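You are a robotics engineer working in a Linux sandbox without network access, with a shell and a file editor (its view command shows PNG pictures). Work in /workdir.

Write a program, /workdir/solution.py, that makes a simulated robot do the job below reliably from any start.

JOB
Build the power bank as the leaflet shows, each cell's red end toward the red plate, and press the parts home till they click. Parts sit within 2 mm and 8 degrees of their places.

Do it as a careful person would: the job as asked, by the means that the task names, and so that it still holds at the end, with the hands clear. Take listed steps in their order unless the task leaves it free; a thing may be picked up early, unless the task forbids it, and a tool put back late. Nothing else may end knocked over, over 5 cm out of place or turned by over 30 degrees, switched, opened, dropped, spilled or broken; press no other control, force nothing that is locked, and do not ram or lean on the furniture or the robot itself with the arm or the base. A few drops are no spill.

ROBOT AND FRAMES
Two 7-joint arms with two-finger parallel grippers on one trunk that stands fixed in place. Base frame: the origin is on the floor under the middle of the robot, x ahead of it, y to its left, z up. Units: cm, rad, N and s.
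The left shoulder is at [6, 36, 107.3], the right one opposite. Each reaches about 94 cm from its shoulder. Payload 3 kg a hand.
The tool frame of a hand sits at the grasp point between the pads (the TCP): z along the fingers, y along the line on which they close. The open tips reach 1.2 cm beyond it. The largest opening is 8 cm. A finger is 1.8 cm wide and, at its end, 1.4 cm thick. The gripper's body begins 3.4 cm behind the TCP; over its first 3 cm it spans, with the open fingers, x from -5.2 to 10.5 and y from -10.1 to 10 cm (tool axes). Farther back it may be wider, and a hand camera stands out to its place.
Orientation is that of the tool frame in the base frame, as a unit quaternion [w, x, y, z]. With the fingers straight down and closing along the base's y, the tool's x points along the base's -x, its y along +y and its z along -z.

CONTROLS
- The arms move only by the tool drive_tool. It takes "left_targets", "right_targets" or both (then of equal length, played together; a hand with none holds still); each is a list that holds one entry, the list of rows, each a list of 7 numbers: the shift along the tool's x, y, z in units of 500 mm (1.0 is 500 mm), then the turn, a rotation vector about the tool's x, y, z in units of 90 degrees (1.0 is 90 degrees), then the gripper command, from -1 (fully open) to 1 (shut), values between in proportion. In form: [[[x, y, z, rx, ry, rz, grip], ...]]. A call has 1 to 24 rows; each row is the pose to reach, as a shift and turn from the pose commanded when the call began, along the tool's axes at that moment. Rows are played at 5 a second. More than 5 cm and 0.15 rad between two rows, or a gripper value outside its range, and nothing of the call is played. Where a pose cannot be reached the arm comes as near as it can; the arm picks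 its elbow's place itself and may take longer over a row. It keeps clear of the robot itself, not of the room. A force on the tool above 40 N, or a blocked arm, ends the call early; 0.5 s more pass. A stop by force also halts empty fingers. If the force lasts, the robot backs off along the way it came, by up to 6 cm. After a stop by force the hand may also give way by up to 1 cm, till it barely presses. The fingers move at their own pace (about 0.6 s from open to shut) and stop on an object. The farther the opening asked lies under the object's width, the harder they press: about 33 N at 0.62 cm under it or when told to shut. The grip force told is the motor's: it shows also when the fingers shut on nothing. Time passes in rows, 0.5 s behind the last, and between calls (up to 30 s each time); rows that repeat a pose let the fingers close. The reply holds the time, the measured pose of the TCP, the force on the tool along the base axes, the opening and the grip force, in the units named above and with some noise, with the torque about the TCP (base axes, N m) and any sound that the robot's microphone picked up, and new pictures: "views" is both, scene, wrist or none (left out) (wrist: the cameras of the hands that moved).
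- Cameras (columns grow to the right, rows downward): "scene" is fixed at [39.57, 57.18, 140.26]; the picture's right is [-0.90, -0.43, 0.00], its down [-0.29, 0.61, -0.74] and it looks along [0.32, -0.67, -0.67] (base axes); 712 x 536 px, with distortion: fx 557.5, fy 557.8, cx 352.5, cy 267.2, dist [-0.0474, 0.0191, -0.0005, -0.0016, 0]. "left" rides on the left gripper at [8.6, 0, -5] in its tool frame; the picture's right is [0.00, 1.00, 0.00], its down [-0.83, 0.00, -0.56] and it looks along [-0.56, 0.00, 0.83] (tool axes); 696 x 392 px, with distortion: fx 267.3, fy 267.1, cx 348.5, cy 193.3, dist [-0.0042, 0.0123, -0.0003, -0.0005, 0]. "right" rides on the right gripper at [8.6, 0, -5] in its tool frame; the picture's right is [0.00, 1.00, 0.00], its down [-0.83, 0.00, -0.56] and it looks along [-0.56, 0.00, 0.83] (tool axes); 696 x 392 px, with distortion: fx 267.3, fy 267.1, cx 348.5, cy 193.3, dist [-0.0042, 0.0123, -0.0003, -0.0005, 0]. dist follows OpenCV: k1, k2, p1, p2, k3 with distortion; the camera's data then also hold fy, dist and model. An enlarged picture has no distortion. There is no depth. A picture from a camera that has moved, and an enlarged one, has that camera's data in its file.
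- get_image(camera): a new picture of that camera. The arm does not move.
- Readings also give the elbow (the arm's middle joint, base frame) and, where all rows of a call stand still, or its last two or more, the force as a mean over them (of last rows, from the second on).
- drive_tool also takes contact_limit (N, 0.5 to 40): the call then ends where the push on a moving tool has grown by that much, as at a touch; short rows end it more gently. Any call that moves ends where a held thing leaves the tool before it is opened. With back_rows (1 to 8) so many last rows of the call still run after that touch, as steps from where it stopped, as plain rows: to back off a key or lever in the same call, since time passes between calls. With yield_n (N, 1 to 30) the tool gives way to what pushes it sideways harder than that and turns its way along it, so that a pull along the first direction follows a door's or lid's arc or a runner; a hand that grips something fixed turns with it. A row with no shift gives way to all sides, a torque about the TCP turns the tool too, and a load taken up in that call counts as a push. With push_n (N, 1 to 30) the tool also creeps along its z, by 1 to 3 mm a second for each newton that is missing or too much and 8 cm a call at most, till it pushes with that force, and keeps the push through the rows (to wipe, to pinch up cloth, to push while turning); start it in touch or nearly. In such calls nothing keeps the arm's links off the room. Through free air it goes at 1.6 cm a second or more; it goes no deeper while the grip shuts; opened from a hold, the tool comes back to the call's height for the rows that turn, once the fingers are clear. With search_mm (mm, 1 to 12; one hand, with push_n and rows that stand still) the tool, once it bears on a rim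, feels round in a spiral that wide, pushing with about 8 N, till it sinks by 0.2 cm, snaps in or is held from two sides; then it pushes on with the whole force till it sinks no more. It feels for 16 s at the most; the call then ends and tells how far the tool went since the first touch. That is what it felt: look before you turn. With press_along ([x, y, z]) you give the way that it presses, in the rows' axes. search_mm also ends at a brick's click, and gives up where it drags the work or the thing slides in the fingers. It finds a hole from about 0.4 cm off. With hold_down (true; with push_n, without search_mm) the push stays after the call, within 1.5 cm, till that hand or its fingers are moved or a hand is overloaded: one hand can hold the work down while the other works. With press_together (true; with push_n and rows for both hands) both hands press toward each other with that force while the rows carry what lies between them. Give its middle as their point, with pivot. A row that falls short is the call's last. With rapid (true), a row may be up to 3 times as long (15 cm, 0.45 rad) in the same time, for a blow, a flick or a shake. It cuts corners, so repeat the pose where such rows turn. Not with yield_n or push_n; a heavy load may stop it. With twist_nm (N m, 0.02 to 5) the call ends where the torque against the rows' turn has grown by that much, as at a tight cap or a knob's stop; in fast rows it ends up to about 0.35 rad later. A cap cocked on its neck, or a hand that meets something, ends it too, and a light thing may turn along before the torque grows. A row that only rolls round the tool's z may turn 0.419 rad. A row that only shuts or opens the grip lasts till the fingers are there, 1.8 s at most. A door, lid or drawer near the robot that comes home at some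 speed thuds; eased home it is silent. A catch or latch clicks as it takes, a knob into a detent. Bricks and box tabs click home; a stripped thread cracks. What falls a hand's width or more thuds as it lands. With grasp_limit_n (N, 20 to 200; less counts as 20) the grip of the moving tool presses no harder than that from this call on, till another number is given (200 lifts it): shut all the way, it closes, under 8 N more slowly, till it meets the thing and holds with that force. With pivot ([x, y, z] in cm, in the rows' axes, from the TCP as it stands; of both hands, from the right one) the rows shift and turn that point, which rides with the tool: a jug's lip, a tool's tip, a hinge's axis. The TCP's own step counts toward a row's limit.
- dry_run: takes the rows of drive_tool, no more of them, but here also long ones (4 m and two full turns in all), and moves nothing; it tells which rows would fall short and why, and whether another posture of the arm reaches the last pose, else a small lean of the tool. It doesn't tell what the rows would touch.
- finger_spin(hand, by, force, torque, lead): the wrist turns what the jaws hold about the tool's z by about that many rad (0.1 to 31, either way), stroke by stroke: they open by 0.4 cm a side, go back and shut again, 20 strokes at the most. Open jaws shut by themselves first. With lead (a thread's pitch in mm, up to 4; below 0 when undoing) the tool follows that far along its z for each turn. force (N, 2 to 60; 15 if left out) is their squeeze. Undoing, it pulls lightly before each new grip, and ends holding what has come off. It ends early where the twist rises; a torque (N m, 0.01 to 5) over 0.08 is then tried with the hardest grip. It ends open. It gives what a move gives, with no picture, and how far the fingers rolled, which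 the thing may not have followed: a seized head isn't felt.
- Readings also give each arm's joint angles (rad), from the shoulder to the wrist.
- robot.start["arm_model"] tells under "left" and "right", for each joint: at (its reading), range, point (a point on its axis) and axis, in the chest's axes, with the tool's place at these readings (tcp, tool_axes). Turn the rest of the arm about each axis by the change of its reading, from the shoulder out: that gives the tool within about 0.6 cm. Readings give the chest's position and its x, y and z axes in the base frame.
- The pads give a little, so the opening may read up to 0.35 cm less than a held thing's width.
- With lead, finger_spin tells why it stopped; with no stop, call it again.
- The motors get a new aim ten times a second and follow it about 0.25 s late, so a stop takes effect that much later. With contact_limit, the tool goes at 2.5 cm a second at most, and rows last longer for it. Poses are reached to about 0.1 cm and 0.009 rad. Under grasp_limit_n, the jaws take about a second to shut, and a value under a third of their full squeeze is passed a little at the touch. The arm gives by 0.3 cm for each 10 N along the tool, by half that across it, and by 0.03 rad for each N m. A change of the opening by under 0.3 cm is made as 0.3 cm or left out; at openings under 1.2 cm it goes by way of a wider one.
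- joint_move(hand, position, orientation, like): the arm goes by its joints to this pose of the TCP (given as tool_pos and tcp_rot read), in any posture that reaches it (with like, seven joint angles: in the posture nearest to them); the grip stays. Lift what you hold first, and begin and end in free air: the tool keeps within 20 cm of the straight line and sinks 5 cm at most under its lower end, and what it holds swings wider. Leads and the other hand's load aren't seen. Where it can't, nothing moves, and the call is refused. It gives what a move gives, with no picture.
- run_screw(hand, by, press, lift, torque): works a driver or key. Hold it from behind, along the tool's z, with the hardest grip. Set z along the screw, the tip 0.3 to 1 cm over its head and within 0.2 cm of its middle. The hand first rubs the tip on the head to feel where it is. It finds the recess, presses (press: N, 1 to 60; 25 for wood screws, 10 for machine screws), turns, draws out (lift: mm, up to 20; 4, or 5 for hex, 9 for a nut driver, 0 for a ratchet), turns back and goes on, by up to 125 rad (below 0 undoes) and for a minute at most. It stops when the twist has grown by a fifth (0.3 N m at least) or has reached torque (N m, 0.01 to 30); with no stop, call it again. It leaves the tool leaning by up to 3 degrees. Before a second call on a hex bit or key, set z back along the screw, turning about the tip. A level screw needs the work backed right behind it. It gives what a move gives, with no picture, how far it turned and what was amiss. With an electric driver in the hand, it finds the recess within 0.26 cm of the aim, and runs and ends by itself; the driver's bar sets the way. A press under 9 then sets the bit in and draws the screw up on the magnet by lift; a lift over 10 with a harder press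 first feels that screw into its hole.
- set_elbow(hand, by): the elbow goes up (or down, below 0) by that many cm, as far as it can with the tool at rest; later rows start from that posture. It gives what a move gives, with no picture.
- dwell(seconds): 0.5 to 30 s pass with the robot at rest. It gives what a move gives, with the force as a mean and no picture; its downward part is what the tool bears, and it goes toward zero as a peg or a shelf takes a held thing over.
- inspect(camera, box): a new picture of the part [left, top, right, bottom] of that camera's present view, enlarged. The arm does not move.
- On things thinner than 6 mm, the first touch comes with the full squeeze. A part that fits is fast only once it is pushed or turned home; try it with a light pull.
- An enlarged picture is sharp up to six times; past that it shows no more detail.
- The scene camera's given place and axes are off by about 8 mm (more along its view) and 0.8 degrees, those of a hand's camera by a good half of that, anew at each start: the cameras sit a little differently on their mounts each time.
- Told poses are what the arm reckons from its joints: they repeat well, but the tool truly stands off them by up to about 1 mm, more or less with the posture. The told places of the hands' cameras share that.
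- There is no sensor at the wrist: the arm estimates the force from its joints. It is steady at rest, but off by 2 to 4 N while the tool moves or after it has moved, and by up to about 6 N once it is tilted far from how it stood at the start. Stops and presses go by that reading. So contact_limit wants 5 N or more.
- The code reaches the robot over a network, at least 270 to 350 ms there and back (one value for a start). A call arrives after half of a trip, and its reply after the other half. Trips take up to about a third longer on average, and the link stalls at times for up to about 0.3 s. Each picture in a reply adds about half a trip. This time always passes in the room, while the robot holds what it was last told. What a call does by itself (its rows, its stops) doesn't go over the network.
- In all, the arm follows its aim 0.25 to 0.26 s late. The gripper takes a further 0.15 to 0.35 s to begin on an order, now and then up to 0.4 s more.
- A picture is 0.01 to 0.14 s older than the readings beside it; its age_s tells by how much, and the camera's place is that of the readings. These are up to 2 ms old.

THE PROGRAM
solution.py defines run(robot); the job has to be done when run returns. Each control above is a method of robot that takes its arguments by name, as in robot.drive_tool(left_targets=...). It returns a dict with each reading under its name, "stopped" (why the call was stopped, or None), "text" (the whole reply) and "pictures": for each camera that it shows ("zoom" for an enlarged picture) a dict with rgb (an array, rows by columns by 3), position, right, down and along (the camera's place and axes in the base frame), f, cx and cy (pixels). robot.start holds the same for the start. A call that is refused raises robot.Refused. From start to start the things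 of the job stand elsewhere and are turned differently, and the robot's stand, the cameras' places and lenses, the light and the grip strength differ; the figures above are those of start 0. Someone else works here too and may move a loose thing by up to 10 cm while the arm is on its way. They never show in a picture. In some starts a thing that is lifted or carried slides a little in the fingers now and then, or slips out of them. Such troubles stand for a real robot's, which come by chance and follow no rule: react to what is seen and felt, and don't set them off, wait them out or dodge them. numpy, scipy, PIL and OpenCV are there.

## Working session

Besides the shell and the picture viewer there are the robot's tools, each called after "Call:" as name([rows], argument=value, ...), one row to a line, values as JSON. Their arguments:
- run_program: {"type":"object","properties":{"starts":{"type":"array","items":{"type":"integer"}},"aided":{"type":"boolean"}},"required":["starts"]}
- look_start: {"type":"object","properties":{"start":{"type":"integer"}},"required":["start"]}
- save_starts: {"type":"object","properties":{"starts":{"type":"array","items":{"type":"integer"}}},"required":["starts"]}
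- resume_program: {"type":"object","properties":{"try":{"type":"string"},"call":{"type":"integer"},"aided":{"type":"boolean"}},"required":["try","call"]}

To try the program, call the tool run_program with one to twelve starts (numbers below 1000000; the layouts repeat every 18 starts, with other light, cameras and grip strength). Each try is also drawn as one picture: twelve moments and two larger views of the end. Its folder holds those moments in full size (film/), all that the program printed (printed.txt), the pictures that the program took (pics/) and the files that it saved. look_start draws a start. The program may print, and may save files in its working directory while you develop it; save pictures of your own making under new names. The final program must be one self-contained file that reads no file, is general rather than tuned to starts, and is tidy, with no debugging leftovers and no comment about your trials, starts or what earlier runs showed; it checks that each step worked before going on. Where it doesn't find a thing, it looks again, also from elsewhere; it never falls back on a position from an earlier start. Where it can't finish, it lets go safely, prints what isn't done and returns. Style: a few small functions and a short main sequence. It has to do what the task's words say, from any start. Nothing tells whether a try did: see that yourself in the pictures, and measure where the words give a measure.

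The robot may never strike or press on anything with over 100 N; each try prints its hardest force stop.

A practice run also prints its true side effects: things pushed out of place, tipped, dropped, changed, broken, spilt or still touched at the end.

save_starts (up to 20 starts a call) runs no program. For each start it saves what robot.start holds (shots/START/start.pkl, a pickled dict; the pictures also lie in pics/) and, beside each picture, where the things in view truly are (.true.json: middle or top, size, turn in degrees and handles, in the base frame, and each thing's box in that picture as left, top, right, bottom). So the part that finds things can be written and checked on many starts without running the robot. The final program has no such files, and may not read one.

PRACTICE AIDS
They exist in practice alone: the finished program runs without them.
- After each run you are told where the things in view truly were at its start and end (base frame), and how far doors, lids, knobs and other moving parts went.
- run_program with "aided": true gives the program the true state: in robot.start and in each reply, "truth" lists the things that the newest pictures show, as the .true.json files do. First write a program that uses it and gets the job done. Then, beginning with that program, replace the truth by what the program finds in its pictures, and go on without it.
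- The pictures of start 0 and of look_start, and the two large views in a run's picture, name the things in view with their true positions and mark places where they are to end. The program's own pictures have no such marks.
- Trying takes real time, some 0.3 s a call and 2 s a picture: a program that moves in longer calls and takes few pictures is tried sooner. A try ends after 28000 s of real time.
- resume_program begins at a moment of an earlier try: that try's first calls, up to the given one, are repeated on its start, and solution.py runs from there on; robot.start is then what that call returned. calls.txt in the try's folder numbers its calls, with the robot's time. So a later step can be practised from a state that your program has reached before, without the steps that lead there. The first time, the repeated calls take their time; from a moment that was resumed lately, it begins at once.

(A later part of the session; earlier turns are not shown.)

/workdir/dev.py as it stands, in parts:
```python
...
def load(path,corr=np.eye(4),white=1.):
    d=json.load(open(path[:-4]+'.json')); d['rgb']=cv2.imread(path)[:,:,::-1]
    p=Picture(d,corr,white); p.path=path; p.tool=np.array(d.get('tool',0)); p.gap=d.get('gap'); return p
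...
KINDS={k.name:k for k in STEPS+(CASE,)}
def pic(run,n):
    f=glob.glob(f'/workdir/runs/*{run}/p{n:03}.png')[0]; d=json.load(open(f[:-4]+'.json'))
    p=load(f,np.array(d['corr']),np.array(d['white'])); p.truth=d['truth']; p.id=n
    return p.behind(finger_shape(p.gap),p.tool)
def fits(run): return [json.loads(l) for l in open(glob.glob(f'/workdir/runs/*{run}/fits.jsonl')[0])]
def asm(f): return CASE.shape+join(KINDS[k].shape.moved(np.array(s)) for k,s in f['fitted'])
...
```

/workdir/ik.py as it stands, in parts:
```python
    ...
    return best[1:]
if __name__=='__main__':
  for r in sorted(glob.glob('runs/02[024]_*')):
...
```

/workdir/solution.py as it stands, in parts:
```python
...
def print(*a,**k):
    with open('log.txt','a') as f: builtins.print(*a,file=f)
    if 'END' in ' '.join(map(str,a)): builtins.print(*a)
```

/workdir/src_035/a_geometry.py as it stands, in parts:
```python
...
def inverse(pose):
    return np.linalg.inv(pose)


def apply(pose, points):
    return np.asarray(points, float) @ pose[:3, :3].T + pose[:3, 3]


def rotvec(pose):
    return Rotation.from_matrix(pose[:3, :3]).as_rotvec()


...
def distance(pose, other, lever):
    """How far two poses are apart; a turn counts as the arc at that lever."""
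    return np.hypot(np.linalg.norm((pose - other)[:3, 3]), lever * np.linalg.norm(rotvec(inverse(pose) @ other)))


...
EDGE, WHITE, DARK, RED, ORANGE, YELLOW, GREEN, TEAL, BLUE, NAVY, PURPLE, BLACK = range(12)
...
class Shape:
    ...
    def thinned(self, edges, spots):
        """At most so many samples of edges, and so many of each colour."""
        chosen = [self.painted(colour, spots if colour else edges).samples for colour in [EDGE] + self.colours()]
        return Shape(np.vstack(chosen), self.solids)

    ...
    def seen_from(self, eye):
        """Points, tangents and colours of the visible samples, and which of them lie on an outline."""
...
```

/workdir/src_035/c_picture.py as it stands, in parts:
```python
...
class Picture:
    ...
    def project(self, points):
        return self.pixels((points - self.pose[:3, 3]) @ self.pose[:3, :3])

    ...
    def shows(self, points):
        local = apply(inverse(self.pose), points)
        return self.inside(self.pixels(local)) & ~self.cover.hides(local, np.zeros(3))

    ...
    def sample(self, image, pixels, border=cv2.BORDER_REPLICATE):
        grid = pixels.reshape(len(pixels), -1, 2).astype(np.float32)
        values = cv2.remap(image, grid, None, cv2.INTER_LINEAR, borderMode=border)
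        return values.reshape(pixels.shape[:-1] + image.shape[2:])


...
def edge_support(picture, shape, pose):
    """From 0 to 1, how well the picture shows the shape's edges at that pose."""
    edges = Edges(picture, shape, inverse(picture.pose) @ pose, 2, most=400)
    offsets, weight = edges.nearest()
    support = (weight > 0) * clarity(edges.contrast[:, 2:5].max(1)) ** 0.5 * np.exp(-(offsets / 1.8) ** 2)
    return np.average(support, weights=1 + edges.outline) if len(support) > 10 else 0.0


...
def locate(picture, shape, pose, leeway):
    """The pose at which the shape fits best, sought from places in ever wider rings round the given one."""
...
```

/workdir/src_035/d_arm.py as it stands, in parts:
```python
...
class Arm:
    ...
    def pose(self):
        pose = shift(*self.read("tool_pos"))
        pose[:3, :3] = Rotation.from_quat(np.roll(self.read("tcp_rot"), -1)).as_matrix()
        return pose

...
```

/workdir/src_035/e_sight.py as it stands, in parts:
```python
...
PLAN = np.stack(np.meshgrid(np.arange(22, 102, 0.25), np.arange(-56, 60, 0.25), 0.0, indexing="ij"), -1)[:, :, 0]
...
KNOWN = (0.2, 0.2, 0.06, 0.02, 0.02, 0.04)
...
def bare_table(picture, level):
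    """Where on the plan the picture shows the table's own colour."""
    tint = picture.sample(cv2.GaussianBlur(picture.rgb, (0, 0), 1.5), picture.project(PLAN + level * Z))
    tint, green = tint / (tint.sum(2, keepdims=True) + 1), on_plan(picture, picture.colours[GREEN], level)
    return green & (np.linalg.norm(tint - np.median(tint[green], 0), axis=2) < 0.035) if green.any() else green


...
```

```bash
cd /workdir && python3 an.py 037_ | cut -c1-300 | grep -v ': >[a-z.0-9]*; $'; cat lg.sh
```

```text
037_start160 
  cell6#270: pick p59 s.00 d.2; !!cell is not where it was; 
  mete13#670: >met.00; >met.97; 
  lid14#741: !!no lid was found; 
  lid14#772: OFFSET inf p[187]; examine p188 s.43 d.2; examine p190 s.27 d.7; !!no lid was found; 
  lid14#830: examine p196 s.32 d.2; examine p198 s.31 d.4; !!no lid was found; 
  lid14#862: examine p204 s.21 d.1; examine p206 s.38 d1.6; !!no lid was found; 
  lid14#894: examine p212 s.33 d.1; examine p214 s.31 d.6; !!no lid was found; 
  lid14#927: examine p220 s.34 d.1; examine p222 s.30 d.6; !!no lid was found; 
  lid14#960: examine p228 s.25 d.6; examine p230 s.45 d.8; !!no lid was found; 
  lid14#992: examine p236 s.34 d.2; examine p238 s.30 d.3; !!no lid was found; !!1 x lid, 1 x button, 1 x window.; [2297|2328] END fitted 14 MB 494
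037_start165 
  clam10#439: !!clamp is not in hand; 
  swit12#548: >swi.00; >swi.97; 
  mete13#613: >met.87; examine p128 s.76 d.9; 
  wind16#738: seated p160 s.56 d.12 r7; OFFSET .16 p[161]; [1886|2003] END fitted 17 MB 436
037_start166 
  crad0#62: track p19 s.28 d.0; 
  cell5#251: !!left arm was stopped: stopped in row 5 (left hand): held thing left tool; c; 
  cell7#361: held p77 d.27 r0 e.07; 
  cell8#396: !!no cell was found; 
  cell8#420: !!no cell was found; 
  cell8#444: !!no cell was found; 
  cell8#468: !!no cell was found; 
  cell8#492: !!no cell was found; 
  cell8#516: !!no cell was found; 
  cell8#540: !!no cell was found; 
  cell8#564: !!no cell was found; !!1 x cell, 2 x clamp, 1 x board, 1 x switch, 1 x meter, 1 x lid, 1 x button,; [1176|1257] END fitted 8 MB 438
037_start167 
  crad0#61: held p19 d.05 r1 e.24; 
  minu2#128: lower@.53; 
  minu3#167: lower@.4; OFFSET .16 p[42]; 
  clam10#461: OFFSET .17 p[104]; OFFSET .16 p[108]; lower@.23; lower@.21; OFFSET .16 p[115]; OFFSET .15 p[119]; lower@.22; OFFSET .18 p[130]; OFFSET .16 p[134]; OFFSET .17 p[138]; !!clamp is not in its seat; 
  clam10#607: examine p143 s.83 d1.8; OFFSET .17 p[146]; OFFSET .18 p[150]; OFFSET .18 p[157]; OFFSET .18 p[161]; lower@.21; OFFSET .15 p[176]; !!clamp is not in its seat; 
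  clam10#728: examine p185 s.81 d1.7; lower@.22; OFFSET .16 p[199]; OFFSET .15 p[203]; 
  swit12#832: >swi.00; >swi.97; seated p228 s.81 d.11 r13; OFFSET .17 p[229]; seated p232 s.78 d.08 r12; seated p236 s.81 d.09 r12; 
  lid14#1027: track p264 s.75 d.3; 
  wind16#1104: [2755|2830] END fitted 17 MB 452
#!/bin/bash
# lg.sh RUN FROM_REGEX [DROP_REGEX] [N]
sed -n "/$2/,\$p" /workdir/runs/*$1/log.txt | grep -v "REPLY.*{'stops so far': '[^']*'} \[\]" | grep -Ev "${3:-XXXX}" | sed 's/ r=\[[^]]*\] F=\[[^]]*\]//; s/^\[[0-9|]*\] *//; s/-0\. /0 /g; s/\b0\.\([0-9]\)/.\1/g; s/  */ /g; s/\[ /[/g; s/ \]/]/g' | cut -c1-170 | head -${4:-40}
```

```bash
cd /workdir && ./lg.sh 37_start160 "PART lid" "unwind" 50 | cut -c1-220
```

```text
PART lid 14 call 741
examine(.86) up=[0 -.01 1.] lid p[175, 176] s=.50 dw=[.04 -.06 -.03] r=[-.9 -.3 .1] true_err=[.01 .01 .05]
Trying again: no lid was found
SURVEY p 180 level 74.91 case [59.77 6.59 75.31] lid .58@38,-18 .33@66,46 | cell | cradle .34@47,10 | board .31@70,-25 | clamp | minus plate | plus plate | meter .45@52,5
PART lid 14 call 772
examine(.58) up=[0 -.01 1.] lid p[181, 182] s=.62 dw=[-.04 -.07 -.01] r=[-.1 -.1 .1] true_err=[-.03 .01 .05]
plan lid at [38.37 -17.59 75.85] right cost=1.8 w=5 g=[-.1 0 .78] pitch=[7. 8.] drop=.0 goal=[59.77 6.59 76.63] up=1.00 (.1s)
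pick lid p[183] s=.50 dw=[.03 -.02 -.01] r=[.2 0 -.1] true_err=[0 -.01 .04]
feel <genexpr> #780 from [-.02 -.01 1.81] end [0. .02 .04] gap=5.54
held lid p[184] s=.46 dw=[-.02 .01 0] r=[.2 -.2 0] true_err=[.02 .07 -.05]
track case p[184] s=.78 dw=[-.07 .01 .01] r=[0. 0 -.2] true_err=[-.01 0 .02]
held lid p[185] s=.46 dw=[.03 0. -.01] r=[0. .1 .1] true_err=[.03 0. .03]
feel lower #791 from [.01 -.03 1.85] end [-.09 .04 .12] gap=4.94
track case p[186] s=.76 dw=[-.09 .08 .01] r=[0 0 0.] true_err=[.1 .08 .03]
track case p[187] s=.81 dw=[-.02 -.06 .01] r=[0 0 -.1] true_err=[.08 .02 .04]
OFFSET inf p[187]
examine(.62) up=[0. 0 1.] lid p[188, 189] s=.43 dw=[-.12 .06 .09] r=[-.1 -.1 -.1] true_err=[-.03 .06 -.07]
examine(.33) up=[.02 -.01 1.] lid p[190, 191] s=.27 dw=[-.14 .12 .72] r=[2. -1.2 179.7] 
Trying again: no lid was found
SURVEY p 195 level 74.91 case [59.65 6.6 75.31] lid .50@60,7 .32@66,46 | cell | cradle .34@47,10 | board .31@70,-25 | clamp | minus plate | plus plate | meter .45@52,5 | 
PART lid 14 call 830
examine(.50) up=[0 -.02 1.] lid p[196, 197] s=.32 dw=[-.09 .09 .15] r=[-1.6 .2 -.1] true_err=[-.03 .08 -.02]
examine(.32) up=[0. 0. 1.] lid p[198, 199] s=.31 dw=[-.06 -.21 .35] r=[-1.2 -.3 .1] 
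Trying again: no lid was found
SURVEY p 203 level 74.91 case [59.59 6.67 75.31] lid .34@60,7 .32@70,46 | cell | cradle .34@47,10 | board .31@70,-25 | clamp | minus plate | plus plate | meter .45@52,5 |
PART lid 14 call 862
examine(.34) up=[0. -.01 1.] lid p[204, 205] s=.21 dw=[.03 -.06 -.11] r=[-.9 -.1 .1] true_err=[.02 .05 -.09]
examine(.32) up=[0. .03 1.] lid p[206, 207] s=.38 dw=[-1.55 -.02 0] r=[.1 -2.8 -179.9] 
Trying again: no lid was found
SURVEY p 211 level 74.91 case [59.59 6.62 75.31] lid .34@60,7 .31@66,46 | cell | cradle .34@47,10 | board .31@70,-25 | clamp | minus plate | plus plate | meter .45@52,5 |
PART lid 14 call 894
examine(.34) up=[0 -.02 1.] lid p[212, 213] s=.33 dw=[-.04 .01 .04] r=[-3.1 0. .2] true_err=[-.06 .12 0]
examine(.31) up=[.01 0 1.] lid p[214, 215] s=.31 dw=[-.04 .4 -.46] r=[.2 -.2 0.] 
Trying again: no lid was found
SURVEY p 219 level 74.91 case [59.55 6.55 75.31] lid .34@60,7 .31@66,46 | cell | cradle .34@47,10 | board .31@70,-25 | clamp | minus plate | plus plate | meter .45@52,5 |
PART lid 14 call 927
examine(.34) up=[0 -.02 1.] lid p[220, 221] s=.34 dw=[-.07 .03 .02] r=[-.6 .5 -.1] true_err=[-.04 .09 -.02]
examine(.31) up=[.01 0 1.] lid p[222, 223] s=.30 dw=[-.03 .37 -.53] r=[.2 -.3 0.] 
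Trying again: no lid was found
SURVEY p 227 level 74.91 case [59.58 6.65 75.31] lid .31@60,7 .30@67,46 | cell | cradle .34@47,10 | board .31@70,-25 | clamp | minus plate | plus plate | meter .45@52,5 |
PART lid 14 call 960
examine(.31) up=[0. -.03 1.] lid p[228, 229] s=.25 dw=[-.4 -.39 .18] r=[-3. -2.3 -1.3] true_err=[-.02 .03 -.07]
examine(.30) up=[0. .05 1.] lid p[230, 231] s=.45 dw=[-.37 .42 -.58] r=[.2 4.1 179.9] 
Trying again: no lid was found
SURVEY p 235 level 74.91 case [59.66 6.61 75.31] lid .37@60,7 .31@66,46 | cell | cradle .34@47,10 | board .31@70,-25 | clamp | minus plate | plus plate | meter .45@52,5 |
PART lid 14 call 992
examine(.37) up=[-.01 -.02 1.] lid p[236, 237] s=.34 dw=[-.1 .09 .2] r=[-2.1 .4 -.1] true_err=[-.03 .09 -.01]
examine(.31) up=[0. 0. 1.] lid p[238, 239] s=.30 dw=[-.05 -.17 .22] r=[0. .2 -.2] 
Trying again: no lid was found
Not done; still to be fitted: 1 x lid, 1 x button, 1 x window.
```

```bash
cd /workdir && cat > t_hue.py <<'E'
from dev import *
import sys
from multiprocessing import Pool
def job(run):
    out={}
    try: F=fits(run)
    except Exception: return run,out
    for f in F:
        if not f['tag'].startswith(('examine','seated')) : continue
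        k=KINDS[f['kind']]; T=np.array(f['pose'])
        for n in f['pics']:
            try: p=pic(run,n)
            except Exception: continue
            es=edge_support(p,k.shape,locate(p,k.shape,T,KNOWN)) if f['score']<.6 else 1
            if es<.7: continue
            points,_,colours,_=k.shape.thinned(0,150).seen_from(apply(inverse(T),p.pose[:3,3]))
            px,sh=p.project(apply(T,points)),p.shows(apply(T,points))
            hsv=cv2.cvtColor(cv2.GaussianBlur(p.rgb,(0,0),.9),cv2.COLOR_RGB2HSV)
            for c in np.unique(colours[sh]):
                m=sh&(colours==c)
                q=np.round(px[m]).astype(int); v=hsv[q[:,1],q[:,0]]
                if c==RED: v[:,0]=(v[:,0]+180)%360-180
                share=p.sample(p.colours[c],px[m]).mean()
                if f['tag'].startswith('examine'): out.setdefault((k.name,int(c)),[]).append([*np.median(v,0),share])
    return run,out
if __name__=='__main__':
    runs=[os.path.basename(d)[1:] for d in sorted(glob.glob('runs/0[23]*_start*')) if os.path.exists(d+'/fits.jsonl') and os.path.exists(d+'/p001.png')]
    R=dict(Pool(6).map(job,runs,1))
    import pickle; pickle.dump(R,open('hues.pkl','wb'))
    print(len(runs))
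E
nproc; time python3 t_hue.py; python3 - <<'E'
import pickle,numpy as np
np.set_printoptions(precision=2,suppress=True,linewidth=170)
R=pickle.load(open('/workdir/hues.pkl','rb'))
N='EDGE WHITE DARK RED ORANGE YELLOW GREEN TEAL BLUE NAVY PURPLE BLACK'.split()
keys=sorted({k for o in R.values() for k in o})
for k in keys:
    A=np.array([np.median(o[k],0) for o in R.values() if k in o]); rs=[r for r,o in R.items() if k in o]
    print(k[0],N[k[1]],len(A),'hue',np.percentile(A[:,0],[0,5,50,95,100]).round(),'sd',A[:,0].std().round(1),'sat',np.percentile(A[:,1],[0,50,100]),'val',np.percentile(A[:,2],[0,50,100]).round(),'share',np.percentile(A[:,3],[0,5,50]),rs[A[:,3].argmin()])
E
```

```text
2
50
board WHITE 43 hue [ 63.  90. 144. 161. 172.] sd 24.4 sat [0.01 0.02 0.05] val [108. 179. 221.] share [1. 1. 1.] 20_start100
board DARK 43 hue [210. 213. 221. 230. 241.] sd 5.6 sat [0.06 0.09 0.11] val [32. 55. 71.] share [1. 1. 1.] 20_start100
board GREEN 43 hue [137. 139. 150. 158. 162.] sd 6.2 sat [0.37 0.47 0.54] val [ 63.  97. 120.] share [0.86 0.89 0.95] 20_start92
button ORANGE 41 hue [14. 16. 25. 30. 30.] sd 4.3 sat [0.61 0.74 0.88] val [145. 198. 244.] share [1. 1. 1.] 20_start100
cell RED 47 hue [-12. -11.   1.   9.  14.] sd 6.8 sat [0.64 0.72 0.86] val [109. 153. 192.] share [0.92 0.96 1.  ] 28_start129
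cell PURPLE 47 hue [257. 259. 262. 266. 268.] sd 2.6 sat [0.47 0.52 0.59] val [106. 147. 180.] share [0.86 0.89 0.92] 30_start145
clamp YELLOW 45 hue [36. 37. 42. 47. 48.] sd 3.3 sat [0.61 0.8  0.93] val [142. 192. 246.] share [1. 1. 1.] 20_start100
cradle DARK 50 hue [208. 211. 215. 221. 225.] sd 3.5 sat [0.07 0.12 0.14] val [40. 62. 92.] share [1. 1. 1.] 20_start100
lid TEAL 43 hue [170. 174. 184. 192. 194.] sd 5.9 sat [0.44 0.57 0.68] val [ 94. 127. 174.] share [0.44 0.78 0.95] 37_start160
meter WHITE 44 hue [ 75.  89. 131. 184. 255.] sd 32.9 sat [0.01 0.04 0.07] val [ 82. 145. 200.] share [0.63 0.93 1.  ] 30_start147
meter BLACK 44 hue [182. 193. 225. 230. 235.] sd 10.4 sat [0.13 0.25 0.4 ] val [31. 41. 65.] share [0.83 1.   1.  ] 28_start129
minus plate DARK 50 hue [152. 194. 217. 228. 234.] sd 12.5 sat [0.01 0.09 0.14] val [19. 29. 80.] share [1. 1. 1.] 20_start100
plus plate RED 47 hue [-13.  -9.   2.  11.  12.] sd 5.7 sat [0.66 0.77 0.87] val [ 76. 116. 162.] share [0.82 1.   1.  ] 20_start104
switch DARK 44 hue [207. 211. 218. 225. 226.] sd 4.5 sat [0.07 0.17 0.3 ] val [27. 41. 58.] share [0.83 1.   1.  ] 30_start146
switch BLUE 44 hue [206. 209. 217. 223. 224.] sd 4.2 sat [0.51 0.63 0.74] val [ 62.  90. 131.] share [0.77 0.88 1.  ] 37_start160
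window NAVY 42 hue [215. 218. 225. 231. 233.] sd 4.0 sat [0.16 0.22 0.3 ] val [35. 54. 84.] share [0.38 0.65 0.85] 20_start93
real	1m33.931s
user	3m1.579s
sys	0m3.515s
```

```bash
cd /workdir && python3 - <<'E'
import pickle,numpy as np
from dev import *
R=pickle.load(open('/workdir/hues.pkl','rb'))
ks=[('lid',8),('switch',9-1+0),('cell',3),('plus plate',3),('button',4),('clamp',5),('board',6),('cell',10),('window',9)]
ks[0]=('lid',7); ks[1]=('switch',8)
rows=[]
for r,o in R.items():
    if all(k in o for k in ks):
        p=pic(r,1); 
        fs=sorted(glob.glob(f'runs/0{r}/p0*.json'))
        p=pic(r,11); b=bare_table(p,74.5)
        hsv=cv2.cvtColor(cv2.GaussianBlur(p.rgb,(0,0),.9),cv2.COLOR_RGB2HSV)
        v=np.median(p.sample(hsv,p.project(PLAN+74.5*Z))[b],0)
        rows.append([np.median(o[k],0)[0] for k in ks]+[v[0],v[1]*100,np.median(o[ks[0]],0)[1]*100]); print(r,np.round(rows[-1]))
print(np.corrcoef(np.array(rows).T).round(1))
E
ls shots | wc -l; ls shots | tr '\n' ' '
```

```text
20_start100 [188. 209.  -1.  -5.  25.  39. 137. 261. 221. 136.  27.  51.]
20_start78 [189. 217.   5.  12.  23.  39. 161. 264. 222. 159.  30.  62.]
20_start92 [181. 209. -10.   4.  28.  43. 154. 260. 226. 169.  30.  50.]
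20_start93 [191. 223.   6.  11.  30.  39. 156. 264. 228. 142.  35.  57.]
20_start94 [185. 214.   0.   8.  29.  36. 157. 262. 229. 152.  22.  62.]
20_start95 [180. 210.   1.  -5.  23.  42. 150. 264. 224. 156.  23.  57.]
20_start99 [176. 213. -12.  -4.  27.  42. 150. 257. 219. 171.  30.  68.]
22_start101 [189. 212. -11.  -0.  18.  44. 151. 259. 219. 154.  22.  60.]
22_start104 [192. 214.  -3.   2.  25.  41. 151. 261. 225. 176.  26.  44.]
22_start105 [176. 211.  -4.  -3.  25.  41. 151. 262. 225. 144.  29.  60.]
22_start107 [188. 219.  -5.   3.  25.  36. 140. 260. 215. 136.  25.  66.]
22_start108 [181. 221.  -7.  -2.  24.  48. 148. 260. 230. 143.  26.  56.]
24_start106 [179. 216.   3.   4.  19.  40. 146. 262. 223. 134.  24.  63.]
24_start108 [182. 219.  -7.  -2.  25.  47. 148. 261. 233. 160.  31.  51.]
24_start85 [182. 223.   5.  -7.  25.  46. 147. 265. 231. 164.  23.  55.]
24_start91 [189. 209.   9.  -4.  30.  43. 152. 266. 223. 139.  25.  58.]
28_start128 [179. 213.  -0.   4.  26.  41. 140. 262. 219. 153.  28.  50.]
28_start129 [180. 217.  -7.   3.  16.  42. 149. 259. 228. 168.  29.  58.]
28_start131 [190. 213.   7.   3.  25.  47. 156. 266. 225. 148.  35.  56.]
28_start133 [179. 221.   6.   3.  30.  42. 158. 265. 223. 138.  35.  54.]
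28_start134 [187. 221.   6.  11.  24.  42. 145. 263. 223. 145.  27.  48.]
28_start135 [191. 216.   7.  11.  24.  44. 162. 264. 229. 158.  25.  63.]
29_start130 [188. 224.  -1.  -2.  17.  38. 158. 262. 222. 144.  28.  59.]
29_start136 [192. 215.   8.   8.  28.  37. 146. 265. 222. 156.  35.  63.]
29_start137 [190. 214.   1.  11.  16.  46. 150. 265. 226. 139.  25.  54.]
29_start138 [192. 219.  -4.  -0.  22.  45. 153. 260. 218. 148.  27.  59.]
29_start139 [173. 219.   5.   2.  28.  37. 152. 264. 225. 143.  24.  51.]
29_start140 [176. 217.   8.  -9.  17.  45. 137. 265. 220. 154.  28.  53.]
29_start141 [185. 218.  14.   1.  18.  38. 145. 268. 227. 145.  33.  54.]
29_start143 [184. 219.   9.   2.  14.  38. 143. 266. 226. 147.  27.  55.]
30_start144 [180. 218.   2.   2.  25.  44. 142. 262. 225. 145.  25.  59.]
30_start145 [188. 219.  -7.   6.  22.  47. 144. 260. 227. 133.  31.  61.]
30_start146 [181. 219.   7.   2.  22.  44. 143. 266. 226. 133.  21.  59.]
30_start147 [174. 220.   5.  -4.  20.  38. 148. 264. 222. 160.  35.  68.]
30_start148 [188. 218.  -3.   2.  27.  37. 139. 261. 221. 131.  22.  62.]
30_start149 [178. 216.  -7.   4.  16.  37. 154. 260. 226. 143.  30.  56.]
30_start150 [182. 213.   7. -13.  22.  39. 151. 266. 217. 146.  28.  53.]
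30_start151 [184. 223.  -1.  -6.  25.  44. 153. 262. 223. 139.  26.  57.]
37_start165 [191. 215.  -8. -11.  28.  40. 151. 259. 227. 135.  25.  61.]
37_start167 [194. 217.  -7.  -0.  25.  41. 153. 260. 223. 161.  22.  56.]
[[ 1.  -0.  -0.   0.3  0.1  0.   0.2  0.  -0.  -0.1 -0.1 -0. ]
 [-0.   1.   0.2  0.1 -0.1  0.   0.   0.1  0.2 -0.2  0.1  0.1]
 [-0.   0.2  1.   0.1 -0.  -0.1 -0.   1.   0.  -0.2  0.2 -0.1]
 [ 0.3  0.1  0.1  1.   0.  -0.1  0.2  0.1  0.2 -0.   0.2  0. ]
 [ 0.1 -0.1 -0.   0.   1.  -0.   0.2 -0.1  0.  -0.   0.1 -0. ]
 [ 0.   0.  -0.1 -0.1 -0.   1.   0.  -0.1  0.3  0.1 -0.1 -0.2]
 [ 0.2  0.  -0.   0.2  0.2  0.   1.   0.   0.2  0.3  0.2  0.1]
 [ 0.   0.1  1.   0.1 -0.1 -0.1  0.   1.   0.1 -0.2  0.2 -0.2]
 [-0.   0.2  0.   0.2  0.   0.3  0.2  0.1  1.   0.1  0.  -0.2]
 [-0.1 -0.2 -0.2 -0.  -0.   0.1  0.3 -0.2  0.1  1.   0.1 -0.1]
 [-0.1  0.1  0.2  0.2  0.1 -0.1  0.2  0.2  0.   0.1  1.  -0. ]
 [-0.   0.1 -0.1  0.  -0.  -0.2  0.1 -0.2 -0.2 -0.1 -0.   1. ]]
36
0 1 10 11 12 13 14 15 16 17 18 19 2 20 21 22 23 24 25 26 27 28 29 3 30 31 32 33 34 35 4 5 6 7 8 9 
```

```bash
cd /workdir && ./lg.sh 37_start166 "PART cell 5" "unwind" 30 | cut -c1-220; awk '$1>=251 && $1<=270' runs/037_start166/q.txt | sed 's/\[[^]]*\] //; s/\[[^]]*\] //' ; cat show.py
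```

```text
PART cell 5 call 251
examine(.87) up=[.08 0 1.] cell p[53, 54] s=.83 dw=[.26 -.09 .38] r=[-.2 -3.5 -.4] true_err=[.1 -.03 .01]
plan cell at [31.4 20.07 74.61] left cost=7.7 w=6.5 g=[0. -.75 1.29] pitch=[30. 0.] drop=.8 goal=[51.06 2.96 74.76] up=.87 (2.4s)
pick cell p[55] s=.90 dw=[-.04 .03 .06] r=[-.1 -.4 -.9] true_err=[.06 0. .07]
feel <genexpr> #265 from [.11 .02 1.85] end [.04 -.02 -.01] gap=7.1
REPLY 268 stopped in row 5 (left hand): the held thing left the tool; the commanded pose i {} []
REPLY 269 None {'heard': 'thud, thud'} []
Trying again: the left arm was stopped: stopped in row 5 (left hand): the held thing left the tool; the commanded pose is now the measured one
SURVEY p 59 level 73.51 case [56.11 4.37 73.91] lid .90@37,-19 | cell .84@52,23 .75@36,13 .58@55,33 | cradle .34@43,-26 | board .78@48,-21 | clamp .94@60,-6 .90@40,-5 | m
PART cell 5 call 294
examine(.84) up=[0 0 1.] cell p[60, 61] s=.89 dw=[.05 .05 .11] r=[0 0 .4] true_err=[.11 .03 -.04]
plan cell at [52.01 23.43 74.76] left cost=5.8 w=6.5 g=[0 0 1.45] pitch=[0 0.] drop=.8 goal=[50.95 3.01 74.77] up=1.00 (2.6s)
pick cell p[62] s=.90 dw=[.04 0 .01] r=[0. -.5 -.3] true_err=[.15 .03 -.03]
feel <genexpr> #305 from [.02 -.07 1.78] end [0 .05 -.03] gap=7.1
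held cell p[63] s=.84 dw=[-.05 -.04 -.01] r=[0. .3 -.2] true_err=[.06 .02 -.01]
track case p[63] s=.73 dw=[.18 -.06 0] r=[0. 0. -.5] true_err=[.09 .01 .11]
held cell p[64] s=.81 dw=[.01 -.02 -.02] r=[.1 0 .3] true_err=[.12 .06 -.03]
track case p[64] s=.63 dw=[-.02 .03 0] r=[0 -.1 .2] true_err=[.07 .04 .11]
feel lower #313 from [0. -.04 1.2] end [.03 .01 0] gap=6.41
feel press_home #317 from [.01 -.02 1.44] end [0. -.02 0] gap=.0
feel press_home #318 from [0. -.02 1.2] end [.01 -.04 .69] gap=.0
press #322 F=[8.6, 19.0, 23.7, .7] moved [-.02 .04 0.]
track case p[65] s=.72 dw=[-.05 .04 .02] r=[0 0 .1] true_err=[.04 .05 .13]
track case p[66] s=.77 dw=[-.03 -.09 -.01] r=[0. .1 0] true_err=[0. -.05 .12]
seated cell p[65, 66] s=.87 dw=[.06 .07 -.01] r=[.6 -.2 0] true_err=[-.01 -.01 .07]
PART cell 6 call 327
examine(.75) up=[0. 0. 1.] cell p[67, 68] s=.94 dw=[.12 -.01 .17] r=[0. -.7 .1] true_err=[.05 -.03 .02]
plan cell at [36.55 12.57 74.82] left cost=5.7 w=6.5 g=[0 0 1.45] pitch=[0. 0.] drop=.8 goal=[50.94 5.12 74.78] up=1.00 (3.5s)
pick cell p[69] s=.87 dw=[.04 .04 -.05] r=[0. .1 0] true_err=[.09 .01 -.02]
feel <genexpr> #335 from [.03 -.01 1.79] end [-.02 0 .05] gap=7.08
252 drive_tool left [40.17, 15.81, 83.01] [-0.059, 0.918, 0.374, -0.116] 553.2
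253 drive_tool left [35.72, 19.83, 82.74] [-0.006, 0.984, -0.034, -0.174] 556.5
255 drive_tool left [36.02, 41.71, 101.03] [-0.038, 0.353, 0.935, -0.015] 561.8
256 drive_tool left [36.08, 48.01, 106.28] [-0.001, 0.001, 1.0, 0.0] 564.0
257 joint_move left [36.07, 48.06, 106.31] [-0.002, 0.003, 1.0, 0.0] 569.1
258 drive_tool left [35.31, 27.49, 90.46] [-0.094, 0.95, 0.292, -0.067] 574.0
259 drive_tool left [34.96, 17.31, 82.67] [-0.056, 0.932, -0.318, -0.164] 577.8
261 drive_tool left [32.28, 19.13, 80.83] [-0.236, 0.573, 0.782, 0.068] 587.7
262 drive_tool left [31.77, 19.45, 78.4] [-0.221, 0.375, 0.89, 0.137] 591.0
264 drive_tool left [31.89, 19.5, 77.81] [-0.221, 0.379, 0.888, 0.138] 593.6
265 drive_tool left [31.82, 19.46, 75.95] [-0.219, 0.381, 0.887, 0.143] 596.6
266 drive_tool left [31.72, 19.45, 75.95] [-0.219, 0.381, 0.887, 0.143] 598.9
267 drive_tool left [31.71, 19.47, 77.89] [-0.219, 0.381, 0.887, 0.143] 600.9
268 drive_tool left [31.82, 19.37, 80.53] [-0.217, 0.382, 0.887, 0.143] 602.6
269 drive_tool left [31.84, 19.36, 80.55] [-0.217, 0.382, 0.887, 0.143] 605.0
270 drive_tool left [31.82, 19.39, 83.52] [-0.216, 0.382, 0.887, 0.142] 606.8
# show.py [r] [xSCALE] [cCOLS] RUN n n RUN n ...   (RUN like 13_start40; r = raw)
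from dev import *
import sys
ims=[];raw=False;sc=1;cols=2
for a in sys.argv[1:]:
    if a=='r': raw=not raw
    elif a[0]=='x': sc=float(a[1:])
    elif a[0]=='c': cols=int(a[1:])
    elif 'start' in a: run=a; F=fits(run)
    else:
        p=pic(run,int(a)); last={f['kind']:f for f in F if int(a) in f['pics']}
        im=draw(p,[] if raw else [(asm(f) if k=='case' else KINDS[k].shape,inverse(p.pose)@np.array(f['pose'])) for k,f in last.items()],sc,1.3)
        cv2.putText(im,run[-12:]+' '+a,(4,14),0,.45,(0,255,255),1); ims.append(im)
montage(ims,min(cols,len(ims)),'pics/p1.png')
```

View /workdir/runs/037_start166/film.png

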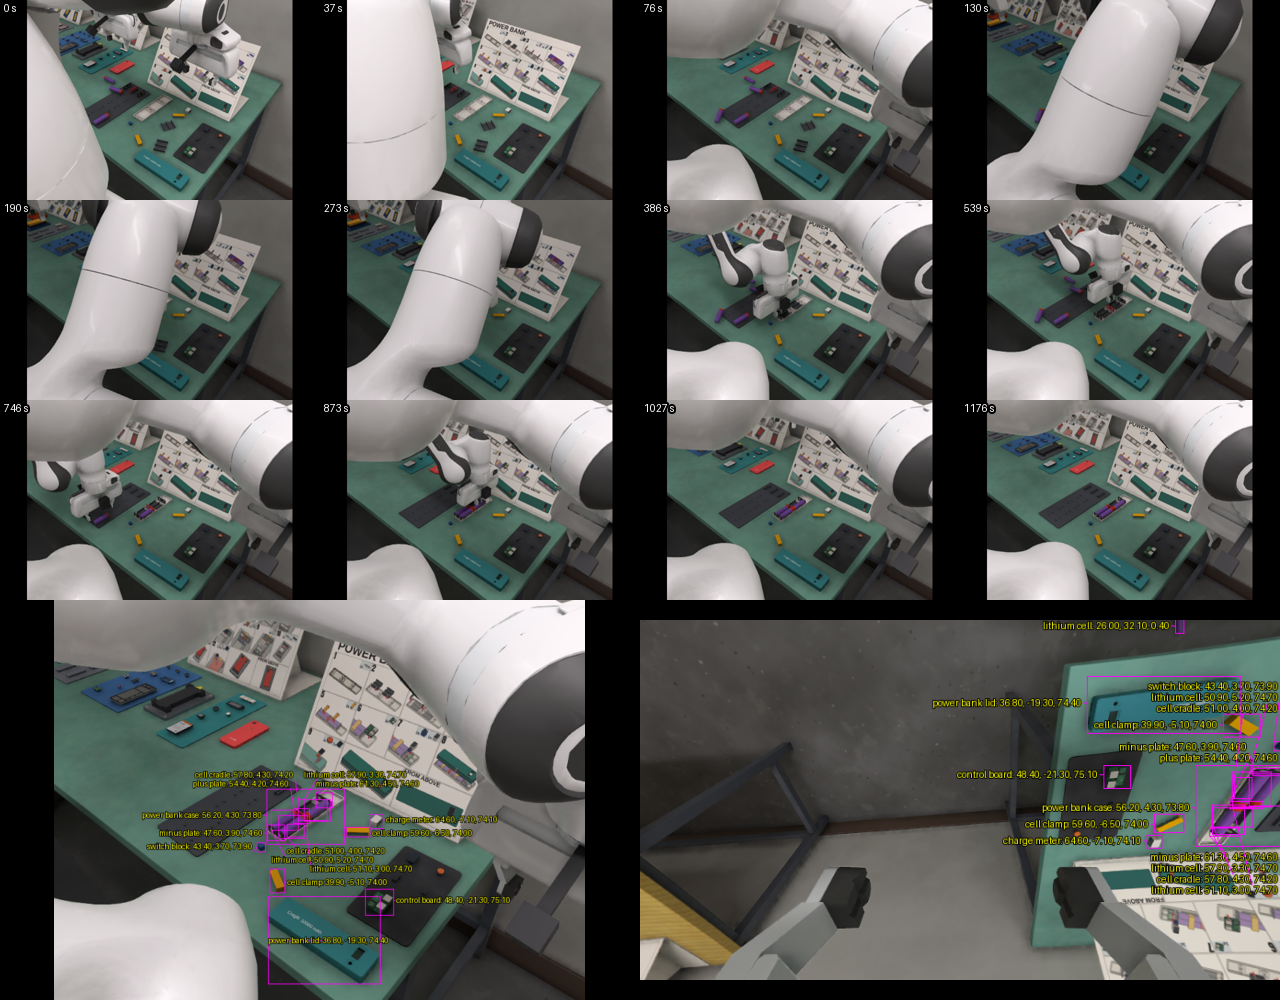

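```bash
cd /workdir && sed -n '/PART clamp 10/,/PART board/p' runs/037_start167/log.txt | grep -E "seated|feel lower|press #|heard|plan|examine" | sed 's/^\[[0-9|]*\] *//; s/-0\. /0 /g; s/\b0\.\([0-9]\)/.\1/g; s/  */ /g; s/\[ /[/g; s/ \]/]/g' | cut -c1-170 | head -40; python3 show.py x1 c2 37_start167 103 104 114 115
```

```text
examine(.88) up=[.02 .01 1.] clamp p[98, 99] s=.86 dw=[.07 .06 .02] r=[.2 -1.5 .5] true_err=[.08 .08 .17]
plan clamp at [69.78 3.48 75.27] right cost=2.0 w=4.46 g=[-.13 0. 1.01] pitch=[-9. -8.] drop=.0 goal=[62.57 1.43 76.47] up=1.00 (.1s)
feel lower #480 from [-.01 .02 1.15] end [.05 .05 .17] r=[-.2 -.1 .1] F=[-.4 1.2 3.9] gap=4.41
seated clamp p[103, 104] s=.88 dw=[0. -.11 .13] r=[.4 1.1 -.9] true_err=[.03 .04 .17]
examine(.86) up=[-.02 0 1.] clamp p[105, 106] s=.86 dw=[-.01 .04 .21] r=[-.2 .8 -.6] true_err=[.07 .06 .19]
seated clamp p[107, 108] s=.87 dw=[.01 -.11 .11] r=[.4 1.2 -.9] true_err=[.03 .04 .16]
examine(.86) up=[-.02 0. 1.] clamp p[109, 110] s=.88 dw=[-.02 .04 -.01] r=[.4 .2 -.1] true_err=[.05 .09 .18]
plan clamp at [62.55 1.59 76.68] right cost=1.3 w=4.46 g=[0 0. .96] pitch=[-1. 0.] drop=.0 goal=[62.52 1.64 76.47] up=1.00 (.1s)
feel lower #513 from [-.02 -.02 1.12] end [-.03 0. .23] r=[-.3 .3 0.] F=[.1 .1 2.] gap=4.41
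feel lower #515 from [.06 .02 .23] end [.01 0. .21] r=[.1 -.3 0.] F=[.3 -.9 3.9] gap=4.41
feel lower #517 from [.01 .03 .21] end [.04 0. .2] r=[.2 -.4 0.] F=[-.2 -.2 6.9] gap=4.41
seated clamp p[114, 115] s=.90 dw=[-.06 -.03 .14] r=[.1 1.1 -.1] true_err=[-.03 -.04 .21]
examine(.88) up=[-.02 0. 1.] clamp p[116, 117] s=.87 dw=[-.03 0 .21] r=[.2 .9 .2] true_err=[.03 -.01 .18]
seated clamp p[118, 119] s=.89 dw=[-.06 -.03 .14] r=[.1 1. -.2] true_err=[0. -.02 .21]
examine(.87) up=[-.02 0. 1.] clamp p[120, 121] s=.88 dw=[0. .01 -.01] r=[0. 0 -0.] true_err=[.03 -.01 .17]
seated clamp p[122, 123] s=.88 dw=[-.05 -.03 .13] r=[.2 1.1 -.2] true_err=[0 -.02 .2]
examine(.88) up=[-.02 0. 1.] clamp p[124, 125] s=.88 dw=[0 0 .04] r=[0 0 -0.] true_err=[.03 -.01 .22]
plan clamp at [62.53 1.69 76.72] right cost=1.3 w=4.46 g=[0 0. .96] pitch=[-1. 0.] drop=.0 goal=[62.55 1.71 76.49] up=1.00 (.1s)
feel lower #559 from [.05 0 1.15] end [-.01 -.08 .22] r=[0. .1 -.1] F=[.3 .6 .5] gap=4.41
feel lower #561 from [-.02 -.04 .22] end [.03 -.03 .19] r=[.1 0. -.1] F=[.4 .3 4.3] gap=4.41
seated clamp p[129, 130] s=.91 dw=[-.04 -.04 .15] r=[.1 1. -3.4] true_err=[.04 -.02 .23]
examine(.88) up=[-.01 0. 1.] clamp p[131, 132] s=.91 dw=[-.04 -.08 .21] r=[.2 .8 -3.2] true_err=[.07 -.01 .2]
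seated clamp p[133, 134] s=.91 dw=[-.03 -.03 .13] r=[.1 1. -3.4] true_err=[.04 -.02 .2]
examine(.91) up=[-.02 0. 1.] clamp p[135, 136] s=.89 dw=[.02 .03 -.03] r=[.1 .3 0] true_err=[.09 .01 .17]
seated clamp p[137, 138] s=.91 dw=[-.04 -.04 .15] r=[0. 1. -3.4] true_err=[.02 -.01 .22]
examine(.60) up=[.03 -.01 1.] clamp p[143, 144] s=.83 dw=[.21 -1.02 1.43] r=[-.6 -1.2 -.2] true_err=[.11 .01 .18]
seated clamp p[145, 146] s=.83 dw=[-.02 -.04 .14] r=[.3 1.3 -3.4] true_err=[.07 -.02 .23]
examine(.83) up=[.03 .01 1.] clamp p[147, 148] s=.82 dw=[.01 -.02 0.] r=[.7 .1 .2] true_err=[.12 0 .19]
seated clamp p[149, 150] s=.84 dw=[-.03 -.04 .15] r=[.2 1.4 -3.4] true_err=[.08 -.03 .24]
examine(.82) up=[.03 .01 1.] clamp p[151, 152] s=.83 dw=[-.01 .02 -.02] r=[0. -.2 0.] true_err=[.11 .01 .16]
plan clamp at [62.61 1.71 76.66] right cost=1.3 w=4.46 g=[0 0. .96] pitch=[-2. 0.] drop=.0 goal=[62.61 1.71 76.51] up=1.00 (.1s)
feel lower #642 from [-.03 -.03 1.18] end [.02 0. .16] r=[-.2 .5 -.3] F=[.2 -.5 1.2] gap=4.41
seated clamp p[156, 157] s=.85 dw=[-.02 -.1 .15] r=[.4 1.6 -.5] true_err=[0 .02 .19]
examine(.83) up=[-.03 -.01 1.] clamp p[158, 159] s=.83 dw=[.01 -.17 .16] r=[-.3 1.6 0.] true_err=[.02 .07 .14]
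seated clamp p[160, 161] s=.86 dw=[-.01 -.1 .14] r=[.4 1.5 -.4] true_err=[0 0 .19]
examine(.83) up=[-.03 -.01 1.] clamp p[162, 163] s=.83 dw=[0 -.01 .05] r=[-.1 .2 .1] true_err=[.02 .06 .2]
seated clamp p[164, 165] s=.85 dw=[-.03 -.06 .12] r=[.1 1.5 -.3] true_err=[-.03 -.02 .2]
examine(.83) up=[-.03 -.01 1.] clamp p[166, 167] s=.83 dw=[0. 0. -.03] r=[.1 0. -.1] true_err=[.02 .06 .17]
plan clamp at [62.62 1.56 76.67] right cost=1.3 w=4.46 g=[0 0. .96] pitch=[-2. 0.] drop=.0 goal=[62.6 1.53 76.51] up=1.00 (.1s)
feel lower #680 from [-.03 .03 1.14] end [.03 0 .21] r=[.1 .3 .2] F=[-.3 1.3 1.9] gap=4.41
```

View /workdir/pics/p1.png

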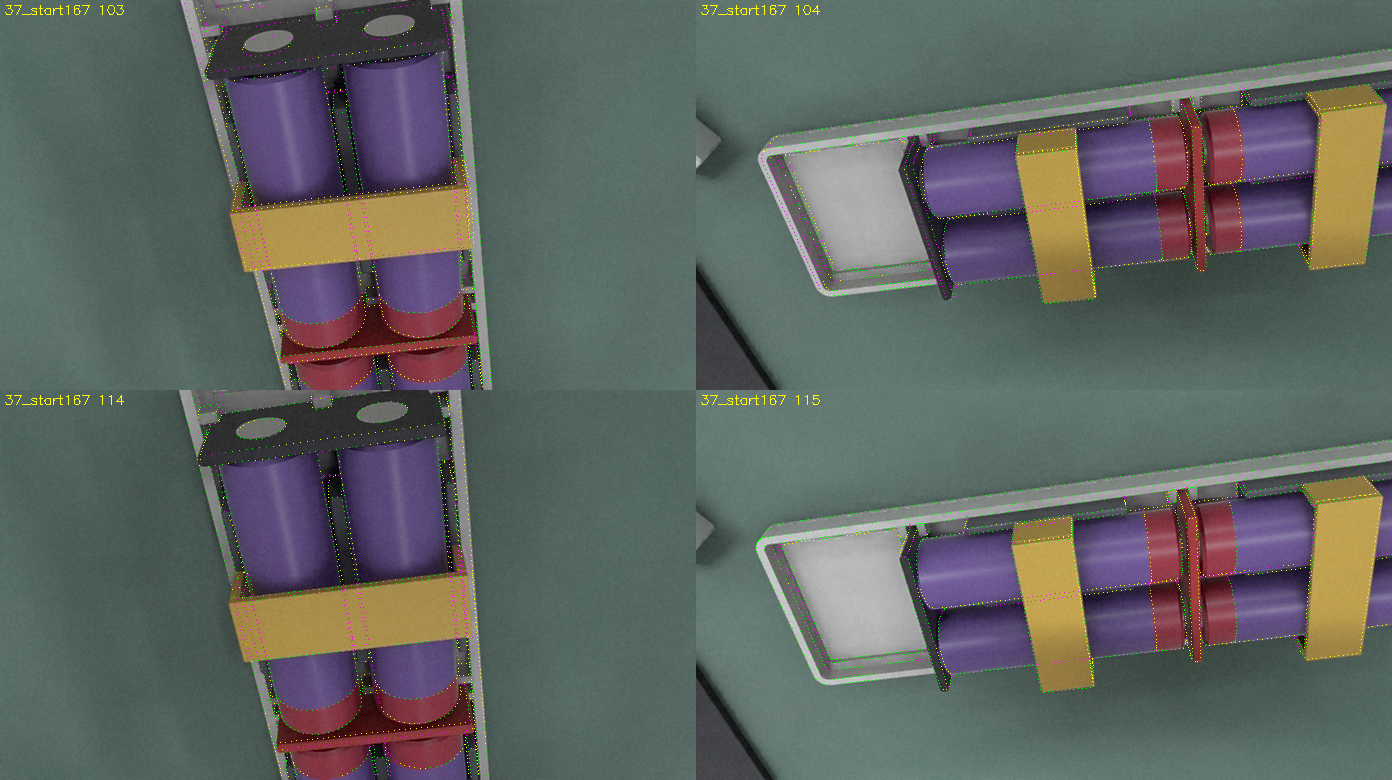

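```bash
cd /workdir && sed -n '/PART switch 12/,/PART meter/p' runs/037_start167/log.txt | grep -E "seated|feel lower|press #|heard|plan|examine|held|feel press" | sed 's/^\[[0-9|]*\] *//; s/-0\. /0 /g; s/\b0\.\([0-9]\)/.\1/g; s/  */ /g; s/\[ /[/g; s/ \]/]/g' | cut -c1-150 | tail -32; cat > st_pre.py <<'E'
from dev import *
rows={}
for d in sorted(glob.glob('runs/0[23]*_start*')):
    if int(d[5:8])<24 or not os.path.exists(d+'/fits.jsonl'): continue
    F=fits(os.path.basename(d)[1:]); prev=None
    for f in F:
        k=KINDS[f['kind']]
        if f['tag']=='seated' and k.clicks:
            C=np.array(f['case']); b=inverse(C)@np.array(f['before']); p=inverse(C)@np.array(f['pose'])
            s=min(k.seats,key=lambda s:distance(s,b,0))
            pre=b[2,3]-s[2,3]>.05
            r=min((rotvec(inverse(s)@p@t) for t in k.twins),key=np.linalg.norm)
            rows.setdefault((k.name,pre),[]).append([*(p-s)[:3,3],*np.degrees(r)])
for k,v in rows.items():
    v=np.array(v); print(k,len(v),'lat',np.percentile(np.hypot(v[:,0],v[:,1]),[50,90,100]).round(2),'z',np.percentile(v[:,2],[0,10,50,90,100]).round(2),'tilt',np.percentile(np.hypot(v[:,3],v[:,4]),[50,90,100]).round(1),'yaw',np.percentile(abs(v[:,5]),[50,90,100]).round(1))
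E
python3 st_pre.py
```

```text
plan switch at [53.93 -.05 75.18] right cost=6.6 w=1 g=[0. 1.11 .44] pitch=[-30. 45.] drop=.0 goal=[46. 6. 75.53] up=.97 (.4s)
feel lower #861 from [-.03 .04 1.59] end [.02 -.07 0.] r=[0 0. .1] F=[-1.1 -.3 1.] gap=.87
examine(.84) up=[0 0. 1.] switch p[223, 224] s=.85 dw=[.03 .07 -.15] r=[-14.9 -.1 -1.1] true_err=[.03 .07 .03]
plan switch at [46.03 6.07 75.43] right cost=2.1 w=1 g=[0 0 .96] pitch=[0 0.] drop=.0 goal=[61.66 -3.15 76.14] up=1.00 (.5s)
held switch p[226] s=.63 dw=[-.03 -.03 0] r=[-.1 -.5 .2] true_err=[.06 .1 .11]
held switch p[227] s=.62 dw=[-.02 .05 .01] r=[-.5 -.2 0.] true_err=[0. .1 .02]
feel lower #885 from [.01 -.01 .41] end [.02 .01 .11] r=[-.2 -.1 .3] F=[-.2 1.2 2.7] gap=.91
seated switch p[228, 229] s=.81 dw=[-.05 -.01 .1] r=[-1. 2.1 13.3] true_err=[.02 .02 .09]
feel press_home #894 from [0. -.02 1.47] end [-.03 0 .01] r=[.2 -.2 -.1] F=[0. -.3 1.1] gap=.0
feel press_home #895 from [-.03 0 1.21] end [-.03 .02 .9] r=[-.3 -.1 -.2] F=[.5 .6 1.] gap=.0
press #900 F=[10.0, 16.4, 23.7, 31.0, 1.1] moved [.05 .02 -.01]
examine(.85) up=[-.03 -.01 1.] switch p[230, 231] s=.78 dw=[.01 .03 .13] r=[-.9 1.9 12.5] true_err=[.05 .08 .07]
seated switch p[232, 233] s=.78 dw=[-.01 .01 .08] r=[-.9 2.2 12.2] true_err=[.05 .08 .12]
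feel press_home #911 from [-.06 .01 1.52] end [.03 -.06 -.02] r=[-.1 .1 -.1] F=[.4 .4 .3] gap=.0
feel press_home #912 from [.03 -.06 1.18] end [.04 .06 .85] r=[.1 -.1 -.3] F=[-.8 .4 1.] gap=.0
press #917 F=[7.7, 17.1, 23.7, 31.0, 1.6] moved [.03 -.04 -.02]
examine(.78) up=[-.04 -.01 1.] switch p[234, 235] s=.81 dw=[.05 0 .05] r=[0 .2 .8] true_err=[0 .07 .12]
seated switch p[236, 237] s=.81 dw=[-.01 -.01 .09] r=[-.9 2.1 12.2] true_err=[.05 .07 .12]
feel press_home #928 from [-.04 0. 1.47] end [.01 .02 .03] r=[0. -.3 .1] F=[.1 .6 -.1] gap=.0
feel press_home #929 from [.01 .02 1.23] end [.05 -.01 .82] r=[0. -.3 .1] F=[0. .7 .9] gap=.0
press #935 F=[7.5, 15.7, 23.1, 30.3, 32.2, 1.1] moved [-.04 .04 .02]
examine(.81) up=[-.04 -.01 1.] switch p[238, 239] s=.78 dw=[-.02 .02 -.02] r=[0. 0. -.1] true_err=[-.02 -.01 .1]
plan switch at [61.78 -3.11 76.3] right cost=3.6 w=1 g=[.3 0. 1.11] pitch=[-2. 0.] drop=.1 goal=[61.86 -3.12 76.15] up=1.00 (.8s)
held switch p[241] s=.62 dw=[-.01 .02 0.] r=[.3 0 .1] true_err=[.06 .05 .11]
held switch p[242] s=.61 dw=[0 .01 0.] r=[.1 -.2 0.] true_err=[.08 .12 .11]
feel lower #956 from [0 .03 .34] end [0 .04 .08] r=[.2 .1 .3] F=[-1.5 1.2 3.] gap=.87
seated switch p[243, 244] s=.74 dw=[-.01 .02 .08] r=[-.6 -.2 0.] true_err=[-.01 .07 .06]
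feel press_home #965 from [.04 .04 1.53] end [-.01 .02 .02] r=[.2 0. -.3] F=[-.1 -.1 1.9] gap=.0
feel press_home #966 from [-.01 .02 1.22] end [.01 .03 .87] r=[-.4 .1 .3] F=[-.2 .6 1.1] gap=.0
REPLY 968 None {'heard': 'snap'} []
press #969 F=[8.4, 12.4, -.9] moved [-.03 -.02 -.08]
seated switch p[245, 246] s=.71 dw=[-.02 .01 .05] r=[.1 0. -.3] true_err=[0. .06 .04]
('clamp', np.True_) 90 lat [0.03 0.06 0.11] z [0.09 0.13 0.17 0.22 0.23] tilt [1.  1.5 1.9] yaw [0.4 3.1 4.4]
('clamp', np.False_) 60 lat [0.02 0.04 0.06] z [-0.02  0.01  0.03  0.07  0.09] tilt [0.8 1.4 1.8] yaw [0.5 1.5 4.4]
('switch', np.True_) 43 lat [0.04 0.06 0.16] z [-0.02  0.11  0.14  0.18  0.22] tilt [0.4 2.4 9. ] yaw [ 0.8  9.8 13.3]
('switch', np.False_) 31 lat [0.02 0.04 0.05] z [-0.03  0.    0.02  0.03  0.05] tilt [0.4 1.3 2.1] yaw [0.8 1.6 3.2]
('meter', np.True_) 31 lat [0.03 0.05 0.16] z [0.04 0.06 0.1  0.17 0.19] tilt [1.1 2.8 5. ] yaw [0.9 2.6 2.8]
('meter', np.False_) 31 lat [0.03 0.04 0.19] z [-0.05 -0.04  0.01  0.06  0.1 ] tilt [0.7 2.4 3.3] yaw [0.8 2.1 2.6]
('lid', np.True_) 29 lat [0.01 0.04 0.07] z [-0.03  0.02  0.06  0.11  0.21] tilt [1.1 1.7 2.1] yaw [0.  0.2 0.3]
('lid', np.False_) 29 lat [0.01 0.03 0.1 ] z [-0.13 -0.08 -0.01  0.02  0.05] tilt [0.5 1.  1.2] yaw [0.  0.1 0.4]
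('button', np.True_) 39 lat [0.03 0.06 0.25] z [-0.2   0.1   0.19  0.21  0.21] tilt [1.6 2.5 3.6] yaw [0.2 0.4 0.7]
('button', np.False_) 33 lat [0.01 0.02 0.05] z [0.01 0.05 0.07 0.08 0.09] tilt [1.5 2.2 2.3] yaw [0.1 0.3 0.3]
('window', np.True_) 46 lat [0.04 0.07 0.25] z [-0.17 -0.09  0.16  0.19  0.21] tilt [ 1.4  7.  13.2] yaw [ 0.8  2.1 14.5]
('window', np.False_) 32 lat [0.02 0.03 0.04] z [0.   0.02 0.06 0.07 0.08] tilt [0.8 1.5 6.3] yaw [0.3 0.8 1.4]
```

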